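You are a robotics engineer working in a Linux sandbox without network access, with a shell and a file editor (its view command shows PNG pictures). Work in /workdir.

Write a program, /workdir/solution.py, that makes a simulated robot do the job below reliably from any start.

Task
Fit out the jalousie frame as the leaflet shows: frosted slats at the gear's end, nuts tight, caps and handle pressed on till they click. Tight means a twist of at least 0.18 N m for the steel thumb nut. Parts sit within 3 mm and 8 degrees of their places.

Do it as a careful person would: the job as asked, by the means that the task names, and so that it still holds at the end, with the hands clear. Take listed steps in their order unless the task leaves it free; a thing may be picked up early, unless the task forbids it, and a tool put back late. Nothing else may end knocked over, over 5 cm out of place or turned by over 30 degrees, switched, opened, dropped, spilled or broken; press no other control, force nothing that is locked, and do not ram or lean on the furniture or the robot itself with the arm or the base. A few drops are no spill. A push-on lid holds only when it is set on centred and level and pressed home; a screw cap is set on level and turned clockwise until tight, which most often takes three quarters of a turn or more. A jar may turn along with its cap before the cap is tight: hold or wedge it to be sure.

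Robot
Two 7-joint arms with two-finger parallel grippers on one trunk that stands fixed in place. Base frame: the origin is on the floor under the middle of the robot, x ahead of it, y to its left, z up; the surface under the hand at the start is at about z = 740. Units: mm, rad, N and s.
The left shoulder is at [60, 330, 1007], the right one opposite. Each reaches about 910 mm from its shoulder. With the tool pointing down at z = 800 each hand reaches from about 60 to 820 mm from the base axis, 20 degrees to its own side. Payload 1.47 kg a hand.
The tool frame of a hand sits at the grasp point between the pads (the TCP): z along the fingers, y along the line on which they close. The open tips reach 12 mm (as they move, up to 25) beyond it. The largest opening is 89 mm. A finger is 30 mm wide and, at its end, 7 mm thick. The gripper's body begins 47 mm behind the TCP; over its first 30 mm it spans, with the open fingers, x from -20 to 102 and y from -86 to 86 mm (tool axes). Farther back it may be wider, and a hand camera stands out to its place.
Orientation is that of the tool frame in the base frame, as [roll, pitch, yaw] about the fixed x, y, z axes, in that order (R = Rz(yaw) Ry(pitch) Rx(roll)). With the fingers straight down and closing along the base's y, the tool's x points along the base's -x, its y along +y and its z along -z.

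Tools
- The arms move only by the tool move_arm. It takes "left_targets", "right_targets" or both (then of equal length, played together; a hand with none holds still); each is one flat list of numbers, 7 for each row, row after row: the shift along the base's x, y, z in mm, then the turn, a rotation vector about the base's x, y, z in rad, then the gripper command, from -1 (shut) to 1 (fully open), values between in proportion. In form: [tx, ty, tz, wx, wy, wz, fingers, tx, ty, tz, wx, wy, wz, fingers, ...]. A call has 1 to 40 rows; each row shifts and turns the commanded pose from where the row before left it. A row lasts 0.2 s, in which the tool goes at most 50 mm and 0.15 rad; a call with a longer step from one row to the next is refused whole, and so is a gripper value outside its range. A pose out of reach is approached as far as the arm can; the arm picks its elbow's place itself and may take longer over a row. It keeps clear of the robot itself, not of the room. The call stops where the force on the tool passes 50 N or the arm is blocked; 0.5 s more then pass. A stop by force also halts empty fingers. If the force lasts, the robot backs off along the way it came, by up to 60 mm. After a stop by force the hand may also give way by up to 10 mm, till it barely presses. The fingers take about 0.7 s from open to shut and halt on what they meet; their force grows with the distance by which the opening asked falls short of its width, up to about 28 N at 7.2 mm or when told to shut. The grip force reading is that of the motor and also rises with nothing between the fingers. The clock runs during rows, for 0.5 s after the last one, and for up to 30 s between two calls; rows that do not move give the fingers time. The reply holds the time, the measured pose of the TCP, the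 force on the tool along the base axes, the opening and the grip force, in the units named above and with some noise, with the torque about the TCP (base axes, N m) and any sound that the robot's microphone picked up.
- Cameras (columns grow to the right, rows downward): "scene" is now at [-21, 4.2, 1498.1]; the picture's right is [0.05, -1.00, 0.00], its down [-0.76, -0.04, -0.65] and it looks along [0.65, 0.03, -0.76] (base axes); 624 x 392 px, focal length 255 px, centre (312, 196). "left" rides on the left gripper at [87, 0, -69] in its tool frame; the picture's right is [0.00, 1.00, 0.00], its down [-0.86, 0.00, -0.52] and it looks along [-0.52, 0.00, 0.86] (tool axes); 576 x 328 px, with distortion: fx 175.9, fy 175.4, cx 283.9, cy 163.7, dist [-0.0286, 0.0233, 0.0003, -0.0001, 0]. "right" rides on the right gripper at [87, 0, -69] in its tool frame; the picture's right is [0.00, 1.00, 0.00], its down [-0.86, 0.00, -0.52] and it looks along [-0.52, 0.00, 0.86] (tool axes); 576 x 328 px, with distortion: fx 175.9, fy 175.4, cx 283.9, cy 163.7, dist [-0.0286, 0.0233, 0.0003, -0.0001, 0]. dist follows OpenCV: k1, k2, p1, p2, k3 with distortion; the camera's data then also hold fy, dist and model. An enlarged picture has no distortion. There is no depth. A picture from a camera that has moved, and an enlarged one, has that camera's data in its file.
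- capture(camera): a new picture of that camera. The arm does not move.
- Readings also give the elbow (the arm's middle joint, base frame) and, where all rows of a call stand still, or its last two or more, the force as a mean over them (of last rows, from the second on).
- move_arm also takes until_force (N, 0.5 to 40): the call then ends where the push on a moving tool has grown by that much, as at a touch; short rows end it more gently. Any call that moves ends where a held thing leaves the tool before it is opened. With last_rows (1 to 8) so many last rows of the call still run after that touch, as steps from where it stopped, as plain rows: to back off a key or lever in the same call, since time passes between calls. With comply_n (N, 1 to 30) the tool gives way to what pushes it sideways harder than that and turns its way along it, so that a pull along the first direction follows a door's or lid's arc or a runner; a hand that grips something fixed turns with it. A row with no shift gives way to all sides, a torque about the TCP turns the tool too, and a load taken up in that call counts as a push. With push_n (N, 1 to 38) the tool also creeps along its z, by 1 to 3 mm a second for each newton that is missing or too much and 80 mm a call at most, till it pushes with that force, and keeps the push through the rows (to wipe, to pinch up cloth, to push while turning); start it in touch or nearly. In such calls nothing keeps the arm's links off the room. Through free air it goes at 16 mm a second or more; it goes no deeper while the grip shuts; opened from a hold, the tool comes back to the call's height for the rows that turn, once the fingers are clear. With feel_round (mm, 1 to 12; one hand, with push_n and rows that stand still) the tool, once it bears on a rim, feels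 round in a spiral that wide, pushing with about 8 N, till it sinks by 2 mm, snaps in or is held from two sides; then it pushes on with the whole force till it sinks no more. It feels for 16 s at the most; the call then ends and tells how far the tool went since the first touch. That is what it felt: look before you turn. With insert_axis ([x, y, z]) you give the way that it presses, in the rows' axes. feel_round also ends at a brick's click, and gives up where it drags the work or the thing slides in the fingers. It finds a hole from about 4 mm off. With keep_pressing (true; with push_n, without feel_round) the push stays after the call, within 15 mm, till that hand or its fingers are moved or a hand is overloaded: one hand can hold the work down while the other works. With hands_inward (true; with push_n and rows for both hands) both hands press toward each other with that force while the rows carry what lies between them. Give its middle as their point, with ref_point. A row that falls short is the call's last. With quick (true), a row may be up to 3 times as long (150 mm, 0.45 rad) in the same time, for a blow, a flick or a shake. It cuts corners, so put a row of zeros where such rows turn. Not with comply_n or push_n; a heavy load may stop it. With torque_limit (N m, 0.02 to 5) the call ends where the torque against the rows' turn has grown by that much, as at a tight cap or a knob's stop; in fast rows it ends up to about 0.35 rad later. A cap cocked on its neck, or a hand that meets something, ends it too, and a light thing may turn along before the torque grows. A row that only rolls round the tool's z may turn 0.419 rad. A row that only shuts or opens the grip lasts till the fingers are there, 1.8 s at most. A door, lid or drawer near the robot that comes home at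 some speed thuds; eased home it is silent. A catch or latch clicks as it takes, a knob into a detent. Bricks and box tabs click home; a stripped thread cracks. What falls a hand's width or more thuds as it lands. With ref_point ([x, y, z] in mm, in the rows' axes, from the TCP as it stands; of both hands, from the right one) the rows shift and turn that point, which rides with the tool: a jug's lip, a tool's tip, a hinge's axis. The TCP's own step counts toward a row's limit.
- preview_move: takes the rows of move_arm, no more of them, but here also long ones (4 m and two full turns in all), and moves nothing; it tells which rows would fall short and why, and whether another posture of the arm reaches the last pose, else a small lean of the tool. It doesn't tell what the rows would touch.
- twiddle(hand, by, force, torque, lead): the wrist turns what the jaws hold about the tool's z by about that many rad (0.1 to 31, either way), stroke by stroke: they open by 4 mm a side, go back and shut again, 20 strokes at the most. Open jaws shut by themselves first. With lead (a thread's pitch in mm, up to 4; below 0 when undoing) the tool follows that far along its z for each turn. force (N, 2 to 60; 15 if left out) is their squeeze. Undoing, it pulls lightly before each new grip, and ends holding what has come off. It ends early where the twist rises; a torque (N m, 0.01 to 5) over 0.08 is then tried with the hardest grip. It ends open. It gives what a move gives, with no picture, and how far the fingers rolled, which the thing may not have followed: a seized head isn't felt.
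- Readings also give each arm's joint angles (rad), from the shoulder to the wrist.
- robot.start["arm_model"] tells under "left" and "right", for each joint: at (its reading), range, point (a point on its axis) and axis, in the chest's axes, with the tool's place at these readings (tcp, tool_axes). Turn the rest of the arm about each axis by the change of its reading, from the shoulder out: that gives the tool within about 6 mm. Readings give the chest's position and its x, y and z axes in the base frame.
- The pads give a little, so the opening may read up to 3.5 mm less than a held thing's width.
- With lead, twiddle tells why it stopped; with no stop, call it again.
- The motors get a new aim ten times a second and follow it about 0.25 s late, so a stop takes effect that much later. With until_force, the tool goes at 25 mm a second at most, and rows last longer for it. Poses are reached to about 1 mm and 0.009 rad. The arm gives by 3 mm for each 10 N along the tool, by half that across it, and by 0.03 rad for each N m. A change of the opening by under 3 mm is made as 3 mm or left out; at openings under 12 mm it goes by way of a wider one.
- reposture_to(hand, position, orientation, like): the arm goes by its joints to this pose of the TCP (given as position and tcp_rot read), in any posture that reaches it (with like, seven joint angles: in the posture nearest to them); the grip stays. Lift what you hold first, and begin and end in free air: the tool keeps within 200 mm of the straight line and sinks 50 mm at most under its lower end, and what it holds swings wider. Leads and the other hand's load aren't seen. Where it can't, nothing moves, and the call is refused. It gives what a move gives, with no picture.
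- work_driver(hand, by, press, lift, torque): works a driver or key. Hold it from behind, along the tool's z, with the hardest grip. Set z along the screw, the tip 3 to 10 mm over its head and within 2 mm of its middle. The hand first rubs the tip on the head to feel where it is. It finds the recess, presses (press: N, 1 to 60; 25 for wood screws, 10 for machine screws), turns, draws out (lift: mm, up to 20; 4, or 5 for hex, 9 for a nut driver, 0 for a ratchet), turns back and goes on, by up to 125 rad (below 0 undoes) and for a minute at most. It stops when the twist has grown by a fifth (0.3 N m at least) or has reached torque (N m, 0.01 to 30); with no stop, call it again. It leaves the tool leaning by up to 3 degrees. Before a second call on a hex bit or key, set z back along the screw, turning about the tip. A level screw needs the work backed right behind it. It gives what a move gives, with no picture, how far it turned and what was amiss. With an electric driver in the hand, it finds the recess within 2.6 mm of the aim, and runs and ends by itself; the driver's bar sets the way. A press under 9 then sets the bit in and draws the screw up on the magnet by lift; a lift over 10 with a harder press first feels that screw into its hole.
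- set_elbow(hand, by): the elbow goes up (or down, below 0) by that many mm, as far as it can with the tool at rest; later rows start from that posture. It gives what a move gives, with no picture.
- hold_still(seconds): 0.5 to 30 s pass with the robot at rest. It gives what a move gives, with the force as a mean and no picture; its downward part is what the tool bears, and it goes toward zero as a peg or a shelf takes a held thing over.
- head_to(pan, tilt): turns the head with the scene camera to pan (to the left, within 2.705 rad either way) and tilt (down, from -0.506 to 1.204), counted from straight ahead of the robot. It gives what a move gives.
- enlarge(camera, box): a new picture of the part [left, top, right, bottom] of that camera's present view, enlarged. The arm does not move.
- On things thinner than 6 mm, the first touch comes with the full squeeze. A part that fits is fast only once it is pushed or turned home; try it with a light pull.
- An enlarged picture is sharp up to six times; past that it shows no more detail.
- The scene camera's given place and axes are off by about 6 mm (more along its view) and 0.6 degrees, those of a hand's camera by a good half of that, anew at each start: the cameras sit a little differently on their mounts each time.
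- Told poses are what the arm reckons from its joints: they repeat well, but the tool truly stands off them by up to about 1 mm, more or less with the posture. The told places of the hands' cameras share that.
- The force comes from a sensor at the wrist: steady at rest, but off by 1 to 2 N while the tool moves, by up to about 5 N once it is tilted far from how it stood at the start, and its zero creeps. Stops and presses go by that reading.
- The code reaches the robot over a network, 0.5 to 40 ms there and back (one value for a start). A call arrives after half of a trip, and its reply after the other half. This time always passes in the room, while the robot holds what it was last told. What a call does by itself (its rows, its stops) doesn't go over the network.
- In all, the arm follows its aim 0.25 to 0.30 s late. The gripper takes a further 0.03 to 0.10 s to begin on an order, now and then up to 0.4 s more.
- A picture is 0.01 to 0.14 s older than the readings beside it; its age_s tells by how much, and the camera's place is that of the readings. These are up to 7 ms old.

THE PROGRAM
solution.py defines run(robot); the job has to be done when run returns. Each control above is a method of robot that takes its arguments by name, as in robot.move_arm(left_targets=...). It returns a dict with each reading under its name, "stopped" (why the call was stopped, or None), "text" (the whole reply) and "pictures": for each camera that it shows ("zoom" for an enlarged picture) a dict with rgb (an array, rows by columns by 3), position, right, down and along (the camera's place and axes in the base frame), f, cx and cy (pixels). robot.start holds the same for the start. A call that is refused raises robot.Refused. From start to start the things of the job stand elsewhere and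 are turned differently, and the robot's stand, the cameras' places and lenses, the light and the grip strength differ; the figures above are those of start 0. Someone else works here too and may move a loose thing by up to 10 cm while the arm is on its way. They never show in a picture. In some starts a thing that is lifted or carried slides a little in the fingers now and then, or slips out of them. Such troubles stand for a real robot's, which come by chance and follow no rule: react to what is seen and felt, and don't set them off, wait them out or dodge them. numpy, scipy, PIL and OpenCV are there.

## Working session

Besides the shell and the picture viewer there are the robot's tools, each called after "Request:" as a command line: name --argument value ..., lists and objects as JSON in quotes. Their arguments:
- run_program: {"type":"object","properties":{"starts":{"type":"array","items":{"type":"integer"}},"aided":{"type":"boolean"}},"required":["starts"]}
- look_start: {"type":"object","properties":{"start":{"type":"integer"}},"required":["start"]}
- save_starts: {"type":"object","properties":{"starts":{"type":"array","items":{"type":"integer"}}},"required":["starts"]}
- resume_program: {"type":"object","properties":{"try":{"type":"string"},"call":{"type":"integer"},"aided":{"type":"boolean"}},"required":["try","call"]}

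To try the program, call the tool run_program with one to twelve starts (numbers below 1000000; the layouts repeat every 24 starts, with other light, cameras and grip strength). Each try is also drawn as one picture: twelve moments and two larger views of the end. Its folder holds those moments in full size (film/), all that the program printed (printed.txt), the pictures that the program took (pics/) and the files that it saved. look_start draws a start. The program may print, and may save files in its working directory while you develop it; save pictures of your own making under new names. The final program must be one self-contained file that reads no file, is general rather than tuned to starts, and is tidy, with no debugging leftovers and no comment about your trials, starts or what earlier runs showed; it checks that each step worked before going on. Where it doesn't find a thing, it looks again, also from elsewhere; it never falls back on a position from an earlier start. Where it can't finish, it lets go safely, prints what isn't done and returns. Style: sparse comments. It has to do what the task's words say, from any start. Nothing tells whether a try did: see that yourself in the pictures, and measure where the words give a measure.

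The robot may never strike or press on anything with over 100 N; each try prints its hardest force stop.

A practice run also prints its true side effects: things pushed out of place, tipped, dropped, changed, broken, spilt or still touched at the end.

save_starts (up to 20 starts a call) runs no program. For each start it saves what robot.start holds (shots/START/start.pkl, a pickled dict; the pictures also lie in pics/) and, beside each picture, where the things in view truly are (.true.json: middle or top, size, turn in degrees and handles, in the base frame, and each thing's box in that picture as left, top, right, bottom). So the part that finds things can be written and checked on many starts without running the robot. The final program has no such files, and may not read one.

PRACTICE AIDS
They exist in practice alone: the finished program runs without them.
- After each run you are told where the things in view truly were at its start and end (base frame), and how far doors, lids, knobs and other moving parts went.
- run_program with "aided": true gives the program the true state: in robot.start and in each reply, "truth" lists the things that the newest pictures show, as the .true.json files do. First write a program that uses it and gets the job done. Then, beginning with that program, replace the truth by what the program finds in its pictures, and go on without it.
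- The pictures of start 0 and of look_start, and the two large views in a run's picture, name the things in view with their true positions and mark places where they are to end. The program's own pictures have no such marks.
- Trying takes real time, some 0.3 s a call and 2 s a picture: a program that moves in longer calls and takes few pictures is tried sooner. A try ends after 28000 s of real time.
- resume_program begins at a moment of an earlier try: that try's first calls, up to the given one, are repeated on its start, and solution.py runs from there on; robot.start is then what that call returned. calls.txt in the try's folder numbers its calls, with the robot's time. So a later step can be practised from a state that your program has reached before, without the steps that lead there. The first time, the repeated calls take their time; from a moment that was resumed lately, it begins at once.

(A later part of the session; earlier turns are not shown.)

```bash
cd /workdir && cat src/p3_arm.py src/p4_plan.py
```

```text
# Arms

LENS_AT, LENS_ALONG = np.array([87.0, 0, -69]), np.array([-0.516, 0, 0.857])
FULL_REACH = 649.0


class Arm:
    def __init__(self, link, side):
        self.link, self.side, self.sign = link, side, 1 if side == 'left' else -1
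        start = link.robot.start
        model, chest = start['arm_model'][side], pose(start['chest position'], np.array(start['chest axes']).T)
        self.rest, self.limits = np.array(model['at']), np.array(model['range'])
        self.pivots = out_of(chest, np.array(model['point']))
        self.axes = unit(np.array(model['axis']) @ chest[:3, :3].T)
        self.tool = chest @ pose(model['tcp'], Rotation.from_matrix(np.array(model['tool_axes']).T).as_matrix())
        self.shoulder = self.pivots[0]
        camera, self.optics = camera_of(start['pictures'][side])
        self.mount, self.lens = inverse(self.X) @ camera, Lens()
        self.aim, self.order = self.X, 1.0
        self.home = pose([300, self.sign * 560, 1080], pointing(self.sign * 0.7))
        self.frame = self.part = self.grasp = self.pick = self.hold = self.gripped = self.tare = None

    def read(self, name):
        return np.array(self.link.readings[f'{self.side}_{name}'], float)

    @property
    def X(self):
        return pose(self.read('position'), Rotation.from_euler('xyz', self.read('tcp_rot')).as_matrix())

    @property
    def width(self):
        return float(self.read('gripper_width'))

    @property
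    def force(self):
        return self.read('ft_force')

    @property
    def joints(self):
        return self.read('joint angles')

    def forward(self, q):
        """The tool's pose and the joints' pivots and axes."""
        R, t, pivots, axes = np.eye(3), np.zeros(3), [], []
        for pivot, axis, change in zip(self.pivots, self.axes, q - self.rest):
            pivots.append(R @ pivot + t)
            axes.append(R @ axis)
            Q = turn(axis * change)
            t, R = t + R @ (pivot - Q @ pivot), R @ Q
        return pose(t, R) @ self.tool, np.array(pivots), np.array(axes)

    def stretch(self, X):
        """The distance from shoulder to wrist that this tool pose needs."""
        w = X[..., :3, 3] - 247 * X[..., :3, 2] - self.shoulder
        along = (w * X[..., :3, 2]).sum(-1)
        return np.hypot(np.sqrt(np.abs((w * w).sum(-1) - along ** 2)) - 76, along)

    def solve(self, X, q=None):
        """Joint angles for a tool pose, elbow up, or None."""
        if self.stretch(X) > FULL_REACH - 1:
            return None
        if q is None:
            w = X[:3, 3] - 247 * X[:3, 2] - self.shoulder
            bend = 2 * np.arccos(max(self.stretch(X), 200) / (FULL_REACH + 10))
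            lift = np.arctan2(norm(w[:2]), w[2]) - bend / 2
            lean = np.arctan2(X[:2, 2] @ unit(w[:2]), -X[2, 2])
            q = np.array([np.arctan2(w[1], w[0]) * np.sign(self.axes[0][2]), lift, 0, bend, 0,
                          np.pi - lift - bend - lean, 0])
            Y, _, axes = self.forward(q)
            x = swing(X[:3, 2], Y[:3, 2]) @ X[:3, 0]
            q[6] = np.arctan2(np.cross(Y[:3, 0], x) @ axes[6], Y[:3, 0] @ x)
        q = np.array(q)
        for _ in range(50):
            Y, pivots, axes = self.forward(q)
            error = np.r_[(X[:3, 3] - Y[:3, 3]) / 300, rotvec(X[:3, :3] @ Y[:3, :3].T)]
            J = np.c_[np.cross(axes, Y[:3, 3] - pivots) / 300, axes].T
            pseudo = J.T @ np.linalg.inv(J @ J.T + 2e-5 * np.eye(6))
            ease = -q * [0, 0, 0.3, 0, 0.1, 0, 0]
            step = pseudo @ error + ease - pseudo @ (J @ ease)
            q += step * min(1, 0.4 / np.abs(step).max())
            if np.abs(error).max() < 3e-4 and np.abs(step).max() < 0.01:
                break
        q[6] = (q[6] + np.pi) % (2 * np.pi) - np.pi
        return q if np.abs(error).max() < 2e-3 and self.slack(q) > 0.03 and q[3] > 0.4 else None

    def slack(self, q):
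        return min((q - self.limits[:, 0]).min(), (self.limits[:, 1] - q).min())

    def bulk(self):
        """(shape, pose) of the hand and the links."""
        solids, ends = [(hand_shape(round(self.width)), self.X)], self.forward(self.joints)[1][[1, 3, 5]]
        for a, b in zip(ends, [*ends[1:], out_of(self.X, -200 * EZ)]):
            link = Shape(10)
            link.rod(0, 0, -50, norm(b - a) + 50, 65, rims=())
            solids.append((link, pose(a, swing(EZ, b - a + 1e-3 * EX))))
        return solids

    def check_grip(self):
        if self.part and self.width < self.gripped - 2.5:
            raise Trouble(f'the {self.part.kind} has slipped')

    def rows(self, rows, **options):
        """Plays rows of (shift, turn) and returns why they were stopped, if they were."""
        for first in range(0, len(rows), 40):
            part = rows[first:first + 40]
            flat = [float(x) for row in part for x in (*row, self.order)]
            stopped = self.link.call('move_arm', **{self.side + '_targets': flat}, **options)['stopped']
            for row in part:
                self.aim = pose(self.aim[:3, 3] + row[:3], turn(row[3:]) @ self.aim[:3, :3])
            miss = self.X[:3, 3] - self.aim[:3, 3]
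            if stopped or set(options) - {'until_force'} or norm(miss) > 8 + 1.5 * norm(self.force):
                self.aim = self.X
            elif norm(miss) < 1.5:
                self.aim = moved(self.aim, 0.25 * miss)
            self.check_grip()
            if stopped:
                return stopped

    def line(self, X, step=30.0, wait=0, **options):
        shift, twist = X[:3, 3] - self.aim[:3, 3], rotvec(X[:3, :3] @ self.aim[:3, :3].T)
        count = int(max(norm(shift) / step, norm(twist) / 0.12)) + 1
        return self.rows([np.r_[shift, twist] / count] * count + [np.zeros(6)] * wait, **options)

    def shift(self, by, step=30.0, **options):
        return self.line(moved(self.aim, by), step, **options)

    def open_to(self, width):
        self.order = float(np.clip(width / 44.5 - 1, -1, 1))
        self.rows([np.zeros(6)] * 3)

    def bear_down(self, force, lowest_z):
        """Touches down and pushes ever harder until it clicks, giving way to what pushes sideways."""
        clicks, zero = self.link.clicks, self.force
        self.shift((lowest_z - self.aim[2, 3]) * EZ, 1.5, until_force=3)
        for _ in range(24):
            load = self.force - zero
            if self.link.clicks > clicks or load[2] > force - 1 or self.X[2, 3] < lowest_z + 1:
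                break
            step = np.r_[0.25 * load[:2], -0.3 * min(10, force + 2 - load[2]), 0, 0, 0]
            if self.rows([step / 2] * 2 + [np.zeros(6)] * 2):
                break
        self.link.note('   push', _, self.X[:3, 3] - self.aim[:3, 3], round(self.X[2, 3] - lowest_z, 1), load)
        self.line(self.X, 5)
        return self.link.clicks > clicks

    def jump(self, X, q, halvings=2):
        """Goes to X by the joints, in shorter legs if the whole way is refused."""
        angles = Rotation.from_matrix(X[:3, :3]).as_euler('xyz')
        try:
            reply = self.link.call('reposture_to', hand=self.side, position=X[:3, 3].tolist(),
                                   orientation=angles.tolist(), like=q.tolist())
        except Trouble:
            if not halvings:
                raise
            half = (self.joints + q) / 2
            return self.jump(self.forward(half)[0], half, halvings - 1) or self.jump(X, q, halvings - 1)
        self.aim = self.X if reply['stopped'] else X
        self.check_grip()
        return reply['stopped']

    def photo(self, target, span):
        """An enlarged picture of a point, about span mm wide."""
        picture = self.link.enlarge(self.side, self.optics, into(self.X @ self.mount, target), span)
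        return Photo(picture, self.lens, [(hand_outline(round(self.width)), self.X)])


def camera_of(picture):
    """A camera's pose, and its focal length, centre and size."""
    return (pose(picture['position'], np.c_[picture['right'], picture['down'], picture['along']]),
            (picture['f'], np.array([picture['cx'], picture['cy']]), np.array(picture['rgb'].shape[1::-1])))


def hand_outline(width):
    """The part of the hand that its own camera sees."""
    s = Shape(10)
    s.boxes = hand_shape(width).boxes[:9]
    return s


class Link:
    """The robot, its newest readings and what it has heard."""

    def __init__(self, robot):
        self.robot, self.readings, self.clicks, self.still = robot, dict(robot.start), 0, False

    def call(self, name, **arguments):
        try:
            reply = getattr(self.robot, name)(**arguments)
        except self.robot.Refused as refusal:
            raise Trouble(f'{name} was refused: {refusal}')
        self.readings.update(reply)
        heard = ' '.join(line for line in reply['text'].splitlines() if line.startswith('heard'))
        self.clicks += heard.count('snap') + heard.count('click')
        self.still = name in ('hold_still', 'enlarge')
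        return reply

    def enlarge(self, camera, optics, q, span):
        """A picture about span mm wide round the point q, which is given in the camera's axes."""
        f, centre, size = optics
        half = size / np.clip(size[0] * q[2] / f / span, 1, 6) / 2
        middle = np.clip(centre + f * q[:2] / max(q[2], 1), half, size - half)
        if not self.still:
            self.call('hold_still', seconds=0.5)
        box = [int(round(x)) for x in np.r_[middle - half, middle + half]]
        return self.call('enlarge', camera=camera, box=box)['pictures']['zoom']


# Planning

class Part:
    def __init__(self, kind, X, score=1.0, frosted=False):
        self.kind, self.shape, self.X, self.score, self.frosted = kind, FINE[kind], X, score, frosted
        self.fitted = self.fast = self.lost = False
        self.turned = self.misses = self.handled = 0

    @property
    def place(self):
        return self.X[:3, 3]

    @property
    def points(self):
        return out_of(self.X, self.shape.cloud())

    @property
    def top(self):
        return self.points[:, 2].max()

    @property
    def tilt(self):
        return angle(self.X[:3, 2], EZ)

    @property
    def slotted(self):
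        return self.kind == 'slat' and self.tilt < 7 * DEG

    @property
    def bulky(self):
        return self.kind in LONG and not self.lost

    def off(self, G):
        """How far the part is from G: sideways, upward and in attitude."""
        twist = angle(self.X[:3, 2], G[:3, 2])
        if self.kind not in ROUND:
            twist = max(twist, np.arccos(min(abs(self.X[:3, 0] @ G[:3, 0]), 1)))
        return norm((self.place - G[:3, 3])[:2]), self.place[2] - G[2, 3], twist

    def runs_into(self, shape, X):
        return (shape.distance(into(X, out_of(self.X, 0.7 * self.shape.cloud()))) < 0).mean() > 0.12


def gap(shape, X, points, limit=40.0):
    """The least distance from a shape to the points, up to a limit."""
    lo, hi = shape.bounds()
    P = into(X, points)
    P = P[((P > lo - limit) & (P < hi + limit)).all(1)]
    return min(limit, shape.distance(P).min()) if len(P) else limit


@functools.lru_cache(None)
def hand_corners(width):
    return np.array([c for box in hand_shape(width).boxes for c in itertools.product(*zip(*box))])


def headroom(T, width):
    return (T[..., 2, :3] @ hand_corners(width).T).min(-1) + T[..., 2, 3] - TABLE


def arm_gap(arm, q, points):
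    """The least distance from wrist and forearm to the points and the table."""
    T, pivots, _ = arm.forward(q)
    balls = np.vstack([np.linspace(pivots[3], pivots[5], 6), T[:3, 3] - np.outer([205, 255], T[:3, 2])])
    points = points[points[:, 2] > balls[:, 2].min() - 110]
    return min([balls[:, 2].min() - TABLE] + [norm(points - ball).min() for ball in balls if len(points)]) - 62


# Where the pads hold a part: middle, closing axis, width, depths behind the tips, cost.
GRIPS = {
    'slat': [((0, y, z), EX, 5, (depth,), abs(y) / 60 + cost) for y in range(-90, 91, 30)
             for z, depth, cost in ((20, 20, 0), (26, 14, 1.5))]
            + [((0, y, 0), EZ, 75, (1.5,), abs(abs(y) - 40) / 20) for y in range(-80, 81, 40)],
    'bar': [((x, 0, 1), EY, 18, (4,), abs(x) / 40) for x in (0, -60, 60)]
           + [((x, -4, 0), EZ, 9, (4,), abs(x) / 40) for x in (0, -60, 60)],
    'cap': [((0, 0, 1), EX, 15, (6, 4), 0), ((0, 0, 4), EX, 15, (4,), 0.8), ((0, 0, 0), EZ, 18, (4,), 3)],
    'spindle': [((0, 0, -2), EX, 18, (6, 4), 0), ((0, 0, 16), EX, 8, (7, 4), 1.5), ((0, 0, 0), EZ, 56, (3,), 4)],
    'housing': [((0, 0, 6), turn(yaw * DEG * EZ)[0], 34, (8, 5), 0) for yaw in range(0, 180, 15)],
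    'nut': [((0, 0, 11), EX, 25, (4, 7), 0), ((0, 0, -6), EX, 15, (5,), 2), ((0, 0, 0), EZ, 32, (5,), 3)],
    'handle': [((0, 0, -2), EY, 16, (5,), 0), ((0, 0, 8.5), EX, 48, (4, 2.5), 0.3), ((0, 0, -9), EX, 16, (4,), 2),
               ((0, 0, 0), EZ, 32, (4,), 3), ((0, -2.7, 0), -tilted(112)[1], 33, (4,), 3)],
}
STEEPEST = {'slat': 55, 'bar': 30, 'cap': 75, 'spindle': 75, 'housing': 35, 'nut': 1, 'handle': 75}
USABLE_REACH = 641.0


class Grasp:
    """A way to hold a kind of part: tool is the tool's pose in the part's frame."""

    def __init__(self, tool, middle, width, cost):
        self.tool, self.middle, self.width, self.cost = tool, middle, width, cost
        self.lean = angle(tool[:3, 2], -EZ)


class Move:
    """The tool at T with joint angles q, the fingers opening by slack."""

    def __init__(self, cost, T, q, slack):
        self.cost, self.T, self.q, self.slack = cost, T, q, slack


@functools.lru_cache(None)
def grasps(kind):
    found = []
    for middle, axis, width, depths, cost in GRIPS[kind]:
        middle, by_ends = np.array(middle, float), axis[2] > 0
        spots = [(side, depth, 0.3 * rank + (side / 10) ** 2) for rank, depth in enumerate(depths)
                 for side in (0, -7, 7)] + [(side, depths[-1], abs(side) - 8.5) for side in (-12.5, -11, 11, 12.5)]
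        leans = range(-175, 181, 5) if kind not in LONG and np.abs(axis[:2]).min() < 0.01 else range(-60, 61, 5)
        for c, lean in itertools.product((axis, -axis)[:1 + by_ends], (0,) if by_ends and kind in ROUND else leans):
            z = turn(c * lean * DEG) @ (np.cross(axis, LENGTHWISE.get(kind, EX)) if by_ends else -EZ)
            R = np.c_[np.cross(c, z), c, z]
            for side, depth, price in spots:
                tool = pose(middle - R @ [side, 0, tip_reach(width) - depth], R)
                if gap(hand_shape(width + 6), tool, FINE[kind].cloud(), 3) > 1.5:
                    found.append(Grasp(tool, middle, width, cost + price))
    return found


def spun(X, kind):
    """The poses in which a part looks the same as at X."""
    if kind in ROUND and abs(X[2, 2]) < 0.99:
        X = X @ pose(R=turn(np.arctan2(-X[2, 0], X[2, 1]) * EZ))
    return [X @ pose(R=turn(yaw * DEG * EZ)) for yaw in range(0, 360, 15 if kind in ROUND else 180)]


def gripped_poses(part, skews):
    """(cost, pose) that a part may take as the pads close: a slat rocks in its slot, and a skew grip turns a part."""
    if part.slotted:
        pivot = pose(out_of(part.X, -22 * EZ), swing(part.X[:3, 2], EZ) @ part.X[:3, :3])
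        rocks = (0, -3, 3) + (-6, 6) * (part.misses < 2)
        return [(a * a / 5, pivot @ pose(R=turn(a * DEG * EY)) @ pose(22 * EZ)) for a in rocks]
    return [(abs(a) / 4, pose(part.place, turn(a * DEG * EZ) @ part.X[:3, :3])) for a in skews]


def upward(T):
    """The steepest way up that runs along the pads."""
    return unit(EZ - T[2, 1] * T[:3, 1])


def strain(arm, T, width, slant=0.45):
    """What reach and tilt cost for a stack of tool poses. Slant limits the slope of the closing axis."""
    stretch = arm.stretch(T)
    cost = (np.maximum(stretch - 610, 0) / 25) ** 2 + (np.arccos(np.clip(-T[:, 2, 2], -1, 1)) / 0.9) ** 2
    possible = (stretch < USABLE_REACH) & (headroom(T, width) > 0.4) & (np.abs(T[:, 2, 1]) < slant)
    return np.where(possible, cost + 6 * np.abs(T[:, 2, 1]), np.inf)


def posture(arm, T, points):
    """Joint angles that hold the tool at T clear of everything, or None."""
    q = arm.solve(T)
    if q is not None and arm.slack(q) > 0.12 and q[3] < 2.9 and abs(q[2]) < 0.9 and arm_gap(arm, q, points) > 8:
        return q


class Planner:
    """Chooses grasps among the given obstacle points."""

    def __init__(self, points):
        self.points, self.rated = points, {}

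    def rate(self, arm, T, width, slacks, own):
        key = (arm.side, width, slacks, *np.round(T[:3].ravel() * 50))
        if key not in self.rated:
            near = self.points[norm(self.points - T[:3, 3]) < 230]
            room = lambda w: min(gap(hand_shape(w), T, near, 8), 2.5 * headroom(T, w))
            cramped = lambda room: np.inf if room < 1 else (8 - room) ** 2 / 20
            shut = room(width)
            swept = None if own is None else np.vstack([own - rise * upward(T) for rise in (0, 10, 20)])
            costs = [(cramped(min(shut, room(width + s))) + 6 / s + s / 60, s) for s in slacks
                     if shut > 1 and width + s < 89 and (own is None or gap(hand_shape(width + s), T, swept, 3) > 1.5)]
            cost, slack = min(costs + [(np.inf, 0)])
            q = posture(arm, T, self.points) if cost < np.inf else None
            cost += np.inf if q is None else (q[6] / 3) ** 2 + (max(q[3] - 2.6, 0) / 0.3) ** 2 + q[2] ** 2
            self.rated[key] = cost, q, slack
        return self.rated[key]

    def cheapest(self, arm, costs, T, width, slacks, budget=60.0, own=None):
        """The best Move to one of the tool poses T, or None."""
        best = None
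        for i in np.argsort(costs):
            if costs[i] + 0.9 >= budget:
                break
            more, q, slack = self.rate(arm, T[i], width, slacks, own)
            if costs[i] + more < budget:
                budget = costs[i] + more
                best = Move(budget, T[i], q, slack)
        return best

    def plan(self, arm, part, goals, steepest=180, skews=(0,)):
        """The best (cost, grasp, pick, place) that takes the part to one of the goals (cost, pose), or None."""
        kind, own, slant = part.kind, part.points, 0.72 if part.kind in LONG else 0.45
        extras, starts = map(np.array, zip(*[(c, X) for c, S in gripped_poses(part, skews) for X in spun(S, kind)]))
        prices, ends = map(np.array, zip(*[(c, X) for c, G in goals for X in spun(G, kind)]))
        options = []
        for g in (g for g in grasps(kind) if g.lean < steepest * DEG + 1e-3):
            A = starts @ g.tool
            a = extras + strain(arm, A, g.width, slant)
            if a.min() < np.inf:
                b = prices + strain(arm, ends @ g.tool, g.width, slant)
                options.append((g.cost + a.min() + b.min(), g, a, A, b))
        best, bound, patience = None, 60.0, 60
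        for floor, g, a, A, b in sorted(options, key=lambda o: o[0]):
            patience -= best is not None
            if floor + 2 > bound or not patience:
                break
            pick = self.cheapest(arm, a, A, g.width, (26, 18, 12, 7), bound - g.cost - b.min() - 0.7, own)
            place = pick and self.cheapest(arm, b, ends @ g.tool, g.width, (11, 6), bound - g.cost - pick.cost)
            if place:
                bound = g.cost + pick.cost + place.cost
                best = bound, g, pick, place
        return best


def raised(arm, T, z):
    """T lifted to height z at least, and drawn in as far as the reach asks."""
    limit = max(arm.stretch(T), 625)
    U = moved(T, max(z - T[2, 3], 0) * EZ)
    while arm.stretch(U) > limit + 0.01:
        U = moved(U, 3 * unit((arm.shoulder - U[:3, 3] + 247 * U[:3, 2]) * [1, 1, 0]))
    return U


def free_room(arm, q, points):
    """The least distance from the arm and its load to anything."""
    T, width = arm.forward(q)[0], round(arm.width)
    room = min(gap(hand_shape(width), T, points), headroom(T, width), arm_gap(arm, q, points))
    if arm.part:
        X = T @ arm.hold
        room = min(room, gap(arm.part.shape, X, points), lowest(arm.part.kind, X) - TABLE)
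    return room


def passable(arm, q0, q1, points):
    count = int(np.abs(q1 - q0).max() / 0.07) + 3
    return all(free_room(arm, q, points) > 22 for q in np.linspace(q0, q1, count))
```

```bash
cd /workdir && cat src/p5_scene.py
```

```text
# Moving about and finding things

SPANS = {'slat': 430, 'bar': 380, 'housing': 190, 'cap': 140, 'spindle': 150, 'nut': 140, 'handle': 150}
LIKELY, SURE, CERTAIN = 0.2, 0.45, 0.55
# The part of the table that is searched, seen from the frame.
BENCH_MIDDLE, BENCH_HALF = np.array([-15.0, -20, 0]), np.array([410, 680])
# Where a rack and a board hold the long parts.
STORES = [('slat', 'rack', (x, 0, 49.5)) for x in SLOTS] + [('bar', 'board', (0, y, 20.5)) for y in (26, 78)]


class Scene:
    """The robot and what it knows of the things on the table."""

    def __init__(self, robot):
        self.link = Link(robot)
        self.arms = self.left, self.right = Arm(self.link, 'left'), Arm(self.link, 'right')
        self.head, self.optics, self.lens = *camera_of(robot.start['pictures']['scene']), Lens()
        self.fixtures, self.parts, self.doubts, self.dropped, self.waiting = {}, [], [], set(), []

    @property
    def frame(self):
        return self.fixtures['frame'][1]

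    def other(self, arm):
        return self.right if arm is self.left else self.left

    def solids(self, without=None):
        return [*self.fixtures.values(), *self.waiting] + [(p.shape, p.X) for p in self.parts if p is not without]

    def obstacles(self, without=None):
        return np.vstack([out_of(X, shape.cloud()) for shape, X in self.solids(without)] + [np.zeros(3)])

    def heights(self, P):
        """The height of what stands firm under each point."""
        z = np.full(len(P), TABLE)
        for shape, X in list(self.fixtures.values()) + [(part.shape, part.X) for part in self.parts if part.fitted]:
            q = into(X, P)[:, :2]
            for lo, hi in shape.boxes if shape is not LEAFLET else ():
                z = np.maximum(z, (X[2, 3] + hi[2]) * ((q > lo[:2]) & (q < hi[:2])).all(1))
            for x, y, _, top, r in shape.rods:
                z = np.maximum(z, (X[2, 3] + top) * (norm(q - (x, y)) < r) * (r > 10))
        return z

    def travel(self, arm, T, q):
        """Takes the tool to T, over whatever stands in between."""
        points, home = self.obstacles(arm.part), arm.solve(arm.home)
        for z, by_home in ((870, False), (910, False), (960, False), (1030, False), (1030, True)):
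            A, B = raised(arm, arm.aim, z), raised(arm, T, z)
            qa, qb = arm.solve(A, arm.joints) if z > arm.aim[2, 3] else arm.joints, arm.solve(B, q)
            stops = [qa, home, qb] if by_home else [qa, qb]
            if qa is not None and qb is not None and all(passable(arm, a, b, points) for a, b in zip(stops, stops[1:])):
                break
        else:
            raise Trouble('there is no free way')
        stopped = (z > arm.aim[2, 3] and arm.line(A) or by_home and arm.jump(arm.home, home)
                   or arm.jump(B, qb) or z > T[2, 3] and arm.line(T, 15))
        if stopped:
            raise Trouble(stopped)

    def park(self, arm):
        if norm(arm.X[:3, 3] - arm.home[:3, 3]) > 20:
            try:
                self.travel(arm, arm.home, arm.solve(arm.home))
            except Trouble:
                if arm.line(raised(arm, arm.aim, 980), 10, until_force=15) or arm.jump(arm.home, arm.solve(arm.home)):
                    raise

    def overview(self, target, span):
        """A scene picture about span mm wide."""
        picture = self.link.enlarge('scene', self.optics, into(self.head, np.array(target, float)), span)
        return Photo(picture, self.lens, self.left.bulk() + self.right.bulk())

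    def look(self, arm, target, offset, span, yaws=(0, -40, 40, -90, 90, -140, 140)):
        """A hand picture about span mm wide, from about offset (outward, leftward, up) of the target."""
        self.park(self.other(arm))
        if arm.width < 80:
            arm.open_to(89)
        out = unit((target - arm.shoulder) * [1, 1, 0])
        start = target + offset[0] * out + offset[1] * np.cross(EZ, out) + offset[2] * EZ
        if (np.abs(into(self.frame, target)) < [122, 122, 30]).all():
            # Between the slats the sight is free only along them.
            start = target + offset[1] * self.frame[:3, 1] + offset[2] * EZ
        points, options = self.obstacles(), []
        for back, up, yaw, lean in itertools.product(range(0, 281, 40), (0, 40, 90), yaws, (31, 15, 0, 45, -15)):
            eye = start - back * out + up * EZ
            R = pointing(np.arctan2(out[1], out[0]) + yaw * DEG, lean * DEG)
            T, ray = pose(eye - R @ LENS_AT, R), unit(target - eye) @ R
            if arm.stretch(T) < 630 and abs(ray[1]) < 0.6 and -0.62 < ray[0] < 0.1:
                options.append((back / 40 + up / 40 + abs(yaw - yaws[0]) / 60 + 2 * angle(ray, LENS_ALONG), T))
        for _, T in sorted(options, key=lambda o: o[0])[:150]:
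            q = posture(arm, T, points)
            if q is not None and free_room(arm, q, points) > 28:
                self.travel(arm, T, q)
                return arm.photo(target, span)
        raise Trouble('there is no place to look from')

    def find_frame(self):
        for span in (1050, 1500, 800):
            photo = self.overview([700, 50, 800], span)
            turns = [(turn(yaw * DEG * EZ), TABLE) for yaw in np.arange(-12, 13, 1.5)]
            F = Sheet([photo], [670, 40, 775], span / 5, 3, 300).search(BARE_FRAME, turns)[0][1]
            F = refine(BARE_FRAME, F, [photo], [8, 8, 0.1], [0.01, 0.01, 0.05], (9, 6, 4, 3))
            if agreement(BARE_FRAME, F, [photo]) > 0.25:
                self.fixtures['frame'] = FRAME, pose(F[:3, 3], turn(rotvec(F[:3, :3]) * EZ))
                self.find_leaflet(photo)
                return photo
        raise Trouble('the frame is not to be seen')

    def find_leaflet(self, photo):
        leans = [(self.frame[:3, :3] @ turn(yaw * DEG * EZ) @ turn(0.5 * EY), TABLE) for yaw in range(-20, 21, 2)]
        sheet = Sheet([photo], out_of(self.frame, 210 * EX), [60, 120], 3, 620)
        X = sheet.search(LEAFLET, leans)[0][1]
        self.fixtures['leaflet'] = LEAFLET, refine(LEAFLET, X, [photo], [8, 8, 0.5], 0.03, (9, 6, 4, 3))

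    def calibrate(self, arm, height):
        """Finds the frame as this arm reckons it, and how its camera sits. Tells whether that worked."""
        middle, photos = out_of(self.frame, np.array([0, 15.0 * arm.sign, 35])), []
        for offset, yaws in (((0, 0, 30), (0,)), ((-110, 0, 0), (140, 110, 90)), ((-110, 0, 0), (-140, -110, -90)),
                             ((-60, 120, -10), (60, 30)), ((-60, -120, -10), (-60, -30))):
            with contextlib.suppress(Trouble):
                photos.append(self.look(arm, middle, offset + height * EZ, 620, yaws))
        if len(photos) < 3:
            return False
        arm.lens.error[:] = 0
        turns = [(turn(yaw * DEG * EZ) @ self.frame[:3, :3], TABLE) for yaw in range(-3, 4)]
        F = Sheet(photos[:1], self.frame[:3, 3] + 35 * EZ, 30, 2, 300).search(BARE_FRAME, turns)[0][1]
        for shape, reaches in ((BARE_FRAME, (14, 12, 9, 7, 5, 4)), (FRAME, (3, 3, 2, 2, 2, 2))):
            F = refine(shape, F, photos, [10, 10, 0.3], [1e-4, 1e-4, 0.03], reaches, lens=arm.lens)
        arm.frame = F
        arm.lens.balance(photos, F)
        self.note('calibrate', arm.side, agreement(FRAME, F, photos), F[:3, 3], arm.lens.error, arm.lens.grey)
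        return agreement(FRAME, F, photos) > 0.5

    def get_bearings(self):
        """Finds the frame, and by it the errors of the three cameras."""
        for arm in self.arms:
            self.park(arm)
        photo = self.find_frame()
        for arm in self.arms:
            if not any(self.calibrate(arm, height) for height in (260, 220, 310)):
                raise Trouble(f'the {arm.side} camera does not make out the frame')
        seen, F = self.frame, self.right.frame
        self.fixtures['frame'] = FRAME, F
        self.lens.error[3:] = rotvec(swing(into(photo.told, seen[:3, 3]), into(photo.told, F[:3, 3])))
        refine(BARE_FRAME, F, [photo], 0.1, 1e-4, (12, 9, 7, 5, 4, 3, 3), lens=self.lens)
        self.lens.balance([photo], F)
        self.find_leaflet(photo)

    def lacks(self, kind, score=SURE):
        return sum(part.kind == kind and part.score > score for part in self.parts) < COUNTS[kind]

    def doubt(self, kind, place):
        """How often such a part was looked for here in vain."""
        return sum(k == kind and norm((P - place)[:2]) < 20 for k, P in self.doubts)

    def possible(self, part, solids):
        on_bench = (np.abs(into(self.frame, part.place) - BENCH_MIDDLE)[:2] < BENCH_HALF + 15).all()
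        floats = lowest(part.kind, part.X) > np.median(self.heights(part.points)) + 10
        return (on_bench and (part.kind in LONG or part.handled or not floats)
                and not any(part.runs_into(*solid) for solid in solids))

    def identify(self, kind, photos, near, within):
        """Lists a part of this kind near a pose, if it explains the picture better than what is listed."""
        photos = squarest(photos, near[:3, 3])
        blockers = list(self.fixtures.values()) + [(p.shape, p.X) for p in self.parts if p.fitted or p.bulky]
        score, X = pinpoint(kind, photos, near, self.heights, blockers, kind in self.dropped, within)
        part = Part(kind, X, score * 0.5 ** self.doubt(kind, X[:3, 3]))
        if kind == 'slat':
            part.frosted = frosted(X, photos, blockers) if part.slotted else any(p.lost and p.frosted for p in self.parts)
        else:
            part.score *= min(1, photos[0].shows(part.points, blockers).mean() / 0.6)
        if kind == 'nut':
            part.score *= min(0.6 + 1.5 * max(novelty(X, photos), novelty(near, photos)), 1.15)
        twins = [p for p in self.parts if part.runs_into(p.shape, p.X) or p.runs_into(part.shape, X)]
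        beaten = any(p.fitted or p.score >= part.score for p in twins)
        self.note('  identify', kind, round(score, 2), round(part.score, 2), X[:3, 3], round(part.tilt / DEG), part.frosted, beaten)
        if part.score > LIKELY and not beaten and self.possible(part, self.fixtures.values()):
            self.parts = [p for p in self.parts if p not in twins] + [part]
            spare = sorted((p for p in self.parts if p.kind == kind), key=lambda p: -p.score)[COUNTS[kind]:]
            self.parts = [p for p in self.parts if p not in spare]

    def find_fixtures(self, photos, middle, half):
        """Finds the board and the rack, unless they are still where they were."""
        blockers = [self.fixtures['frame'], self.fixtures['leaflet']]
        filled = SLOTS * (not any(part.kind == 'slat' and part.fitted for part in self.parts))
        for name, shape, model in (('board', BOARD, BOARD), ('rack', RACK, rack_shape(3, filled))):
            if name not in self.fixtures or agreement(model, self.fixtures[name][1], photos, blockers) < SURE:
                score, X = locate(model, photos, middle, half, blockers)
                self.note('fixture', name, round(score, 2), X[:3, 3], rotvec(X[:3, :3])[2] / DEG)
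                if score > SURE:
                    self.fixtures[name] = shape, X

    def scan(self, photos, middle, half, on_frame=False):
        """Lists the missing parts that pictures from one viewpoint show in an area."""
        for kind, name, place in STORES:
            if name in self.fixtures and self.lacks(kind):
                near = self.fixtures[name][1] @ pose(place)
                if all(norm(part.place - near[:3, 3]) > 25 for part in self.parts):
                    self.identify(kind, photos, near, 12 * (kind == 'bar'))
        known = lambda: [(BOARD_TRIM if shape is BOARD else shape, X) for shape, X in self.fixtures.values()
                         if shape is not FRAME or not on_frame] + [
                            (part.shape, part.X) for part in self.parts if part.score > CERTAIN or part.bulky]
        for kind in filter(self.lacks, {'bar'} | {part.kind for part in self.parts if part.lost}):
            sheet = Sheet(photos, middle + 10 * EZ, half, 1.6, 130, known())
            for _, X in distinct(sheet.search(FINE[kind], attitudes(kind, TABLE, kind in self.dropped), 3), 10, 20):
                if self.lacks(kind):
                    self.identify(kind, photos, self.landed(X, sheet.eye), 25)
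        sheet = Sheet(photos, middle, half, 1.5, 0, known())
        for _, place in sheet.clutter()[:80]:
            near = self.landed(pose(place), sheet.eye)
            ray = np.array([along_ray(near, sheet.eye, near[2, 3] + z)[:3, 3] for z in range(-12, 48, 4)])
            if all(gap(part.shape, part.X, ray) > 12 for part in self.parts if part.score > CERTAIN):
                patch = near[:3, 3] + np.mgrid[-20:21:2, -20:21:2, 0:1].reshape(3, -1).T
                rgb = colours(patch, squarest(photos, near[:3, 3]), known())
                for kind in COUNTS:
                    if kind not in LONG and self.lacks(kind, CERTAIN) and hues(kind, rgb).mean() > 0.03:
                        self.identify(kind, photos, near, 45 if kind == 'housing' else 32)

    def landed(self, X, eye):
        """X moved along the line of sight to just above what lies below."""
        ray = np.array([along_ray(X, eye, TABLE + z)[:3, 3] for z in range(84, 11, -2)])
        return pose(ray[np.argmax(ray[:, 2] < self.heights(ray) + 13)], X[:3, :3])

    def nearer(self, part, arm):
        """The arm, unless the part lies beyond it."""
        near = norm((part.place - arm.shoulder)[:2]) < 740 or part.place[1] * arm.sign > 0
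        return arm if near else self.other(arm)

    def confirm(self):
        """Takes a close look at the doubtful parts. Tells whether all of them are real."""
        count = len(self.parts)
        for part in [p for p in self.parts if p.score < CERTAIN and not p.slotted and not p.lost]:
            with contextlib.suppress(Trouble):
                self.examine(self.nearer(part, self.right), part)
        return len(self.parts) == count

    def lose(self, part):
        """Strikes a part off the list. A long one that has been handled stays, to be hunted for."""
        if part.kind in LONG and (part.handled or part.lost):
            part.lost, part.score = True, SURE
        else:
            self.parts.remove(part)

    def survey(self):
        """Brings the list of parts up to date with the scene camera."""
        for arm in self.arms:
            self.park(arm)
        middle, half = out_of(self.frame, BENCH_MIDDLE), BENCH_HALF
        tiles = [self.overview(middle + [x, y, 0], 520) for x in (-290, -10, 270) for y in (-500, -165, 170, 505)]
        self.find_fixtures(tiles, middle, half)
        tiles += [self.overview(X[:3, 3], 520) for shape, X in self.fixtures.values() if shape in (BOARD, RACK)]

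        def gone(part):
            tile, others = squarest(tiles, part.place), self.solids(part)
            return tile[0].shows(part.points, others).mean() > 0.4 and merit(part.kind, part.X, tile, others) < 0.25

        for part in [p for p in self.parts if not p.fitted and gone(p)]:
            self.lose(part)
        for _ in range(3):
            self.scan(tiles, middle, half)
            self.note('survey', *['\n      %s %.2f %s t%.0f %s' % (p.kind, p.score, p.place, p.tilt / DEG, 'F' * p.frosted)
                                  for p in self.parts if not p.fitted])
            if self.confirm():
                break

    def search(self):
        """Surveys the table. For what is still missing, the hand cameras sweep it."""
        self.survey()
        spots = [(out_of(self.frame, np.array([x, y, 0])), 380) for x in (-280, -40, 200) for y in (-480, -160, 160, 480)]
        spots += [(out_of(self.frame, x * EX), 270) for x in (-30, 30)]
        last = self.doubts[-1][1] if self.doubts else self.frame[:3, 3]
        for spot, height in sorted(spots, key=lambda s: norm(s[0] - last)):
            if any(map(self.lacks, COUNTS)):
                with contextlib.suppress(Trouble):
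                    photo = self.look(self.left if spot[1] > 0 else self.right, spot, (-20, 0, height), 620)
                    if len(self.fixtures) < 4:
                        self.find_fixtures([photo], spot, 230)
                    self.scan([photo], spot, 230, on_frame=True)
                    self.confirm()

    def hunt(self, arm, part):
        """Looks for a long part round the place where it fell."""
        found = [(0.3, part.X)]
        for offsets in (((0, 90, 330), (-110, -90, 320)), ((0, -90, 330), (-110, 90, 320)), ((0, 0, 380), (-200, 0, 300))):
            photos = [self.look(arm, found[0][1][:3, 3], offset, 600) for offset in offsets]
            found = best_first(found + fallen(part.kind, photos, found[0][1][:3, 3], self.solids(part)))
            self.dump('hunt', photos, near=part.X, X=found[0][1], kind=part.kind, score=found[0][0], part=self.parts.index(part))
            self.note('hunt', round(found[0][0], 2), found[0][1][:3, 3], found[0][1][:3, 2])
            if found[0][0] > CERTAIN:
                break
        part.X = found[0][1]

    def examine(self, arm, part):
        """Finds a part's exact pose from two close pictures, or strikes it off the list."""
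        kind, doubt = part.kind, self.doubt(part.kind, part.place)
        if part.lost:
            self.hunt(arm, part)
        side = (110 if part.place[1] < arm.shoulder[1] else -110) * (-1) ** (doubt + part.misses)
        photos = [self.look(arm, part.place, offset, SPANS[kind])
                  for offset in ((-10 - 60 * (doubt % 3), 0, 230), (-50, side, 220))]
        others = self.solids(part)
        for photo in photos * part.lost:
            photo.erase(others)
        part.score, X = pinpoint(kind, photos, part.X, self.heights, others, kind in self.dropped, 26 * (not part.lost))
        self.dump('examine', photos, near=part.X, X=X, kind=kind, score=part.score, part=self.parts.index(part))
        self.note('examine', kind, round(part.score, 2), X[:3, 3], X[:3, 3] - part.place, round(angle(X[:3, 2], EZ) / DEG, 1))
        before, part.X = part.X, X @ pose(R=turn(np.pi * EX * (kind in LONG and X[2, 2] < 0)))
        if (part.score < (0.33 if doubt or part.handled else 0.4) or not self.possible(part, others)
                or part.slotted and not part.handled and frosted(X, photos, others) != part.frosted):
            part.X = before
            self.doubts.append((None if part.handled else kind, part.place))
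            # Slats in the rack move together.
            racked = part.slotted and not part.handled
            for p in [p for p in self.parts if p is part or racked and p.slotted and not p.fitted]:
                self.lose(p)
            raise Trouble(f'the {kind} is not where it was')
        part.score = max(part.score, CERTAIN + 0.01)
```

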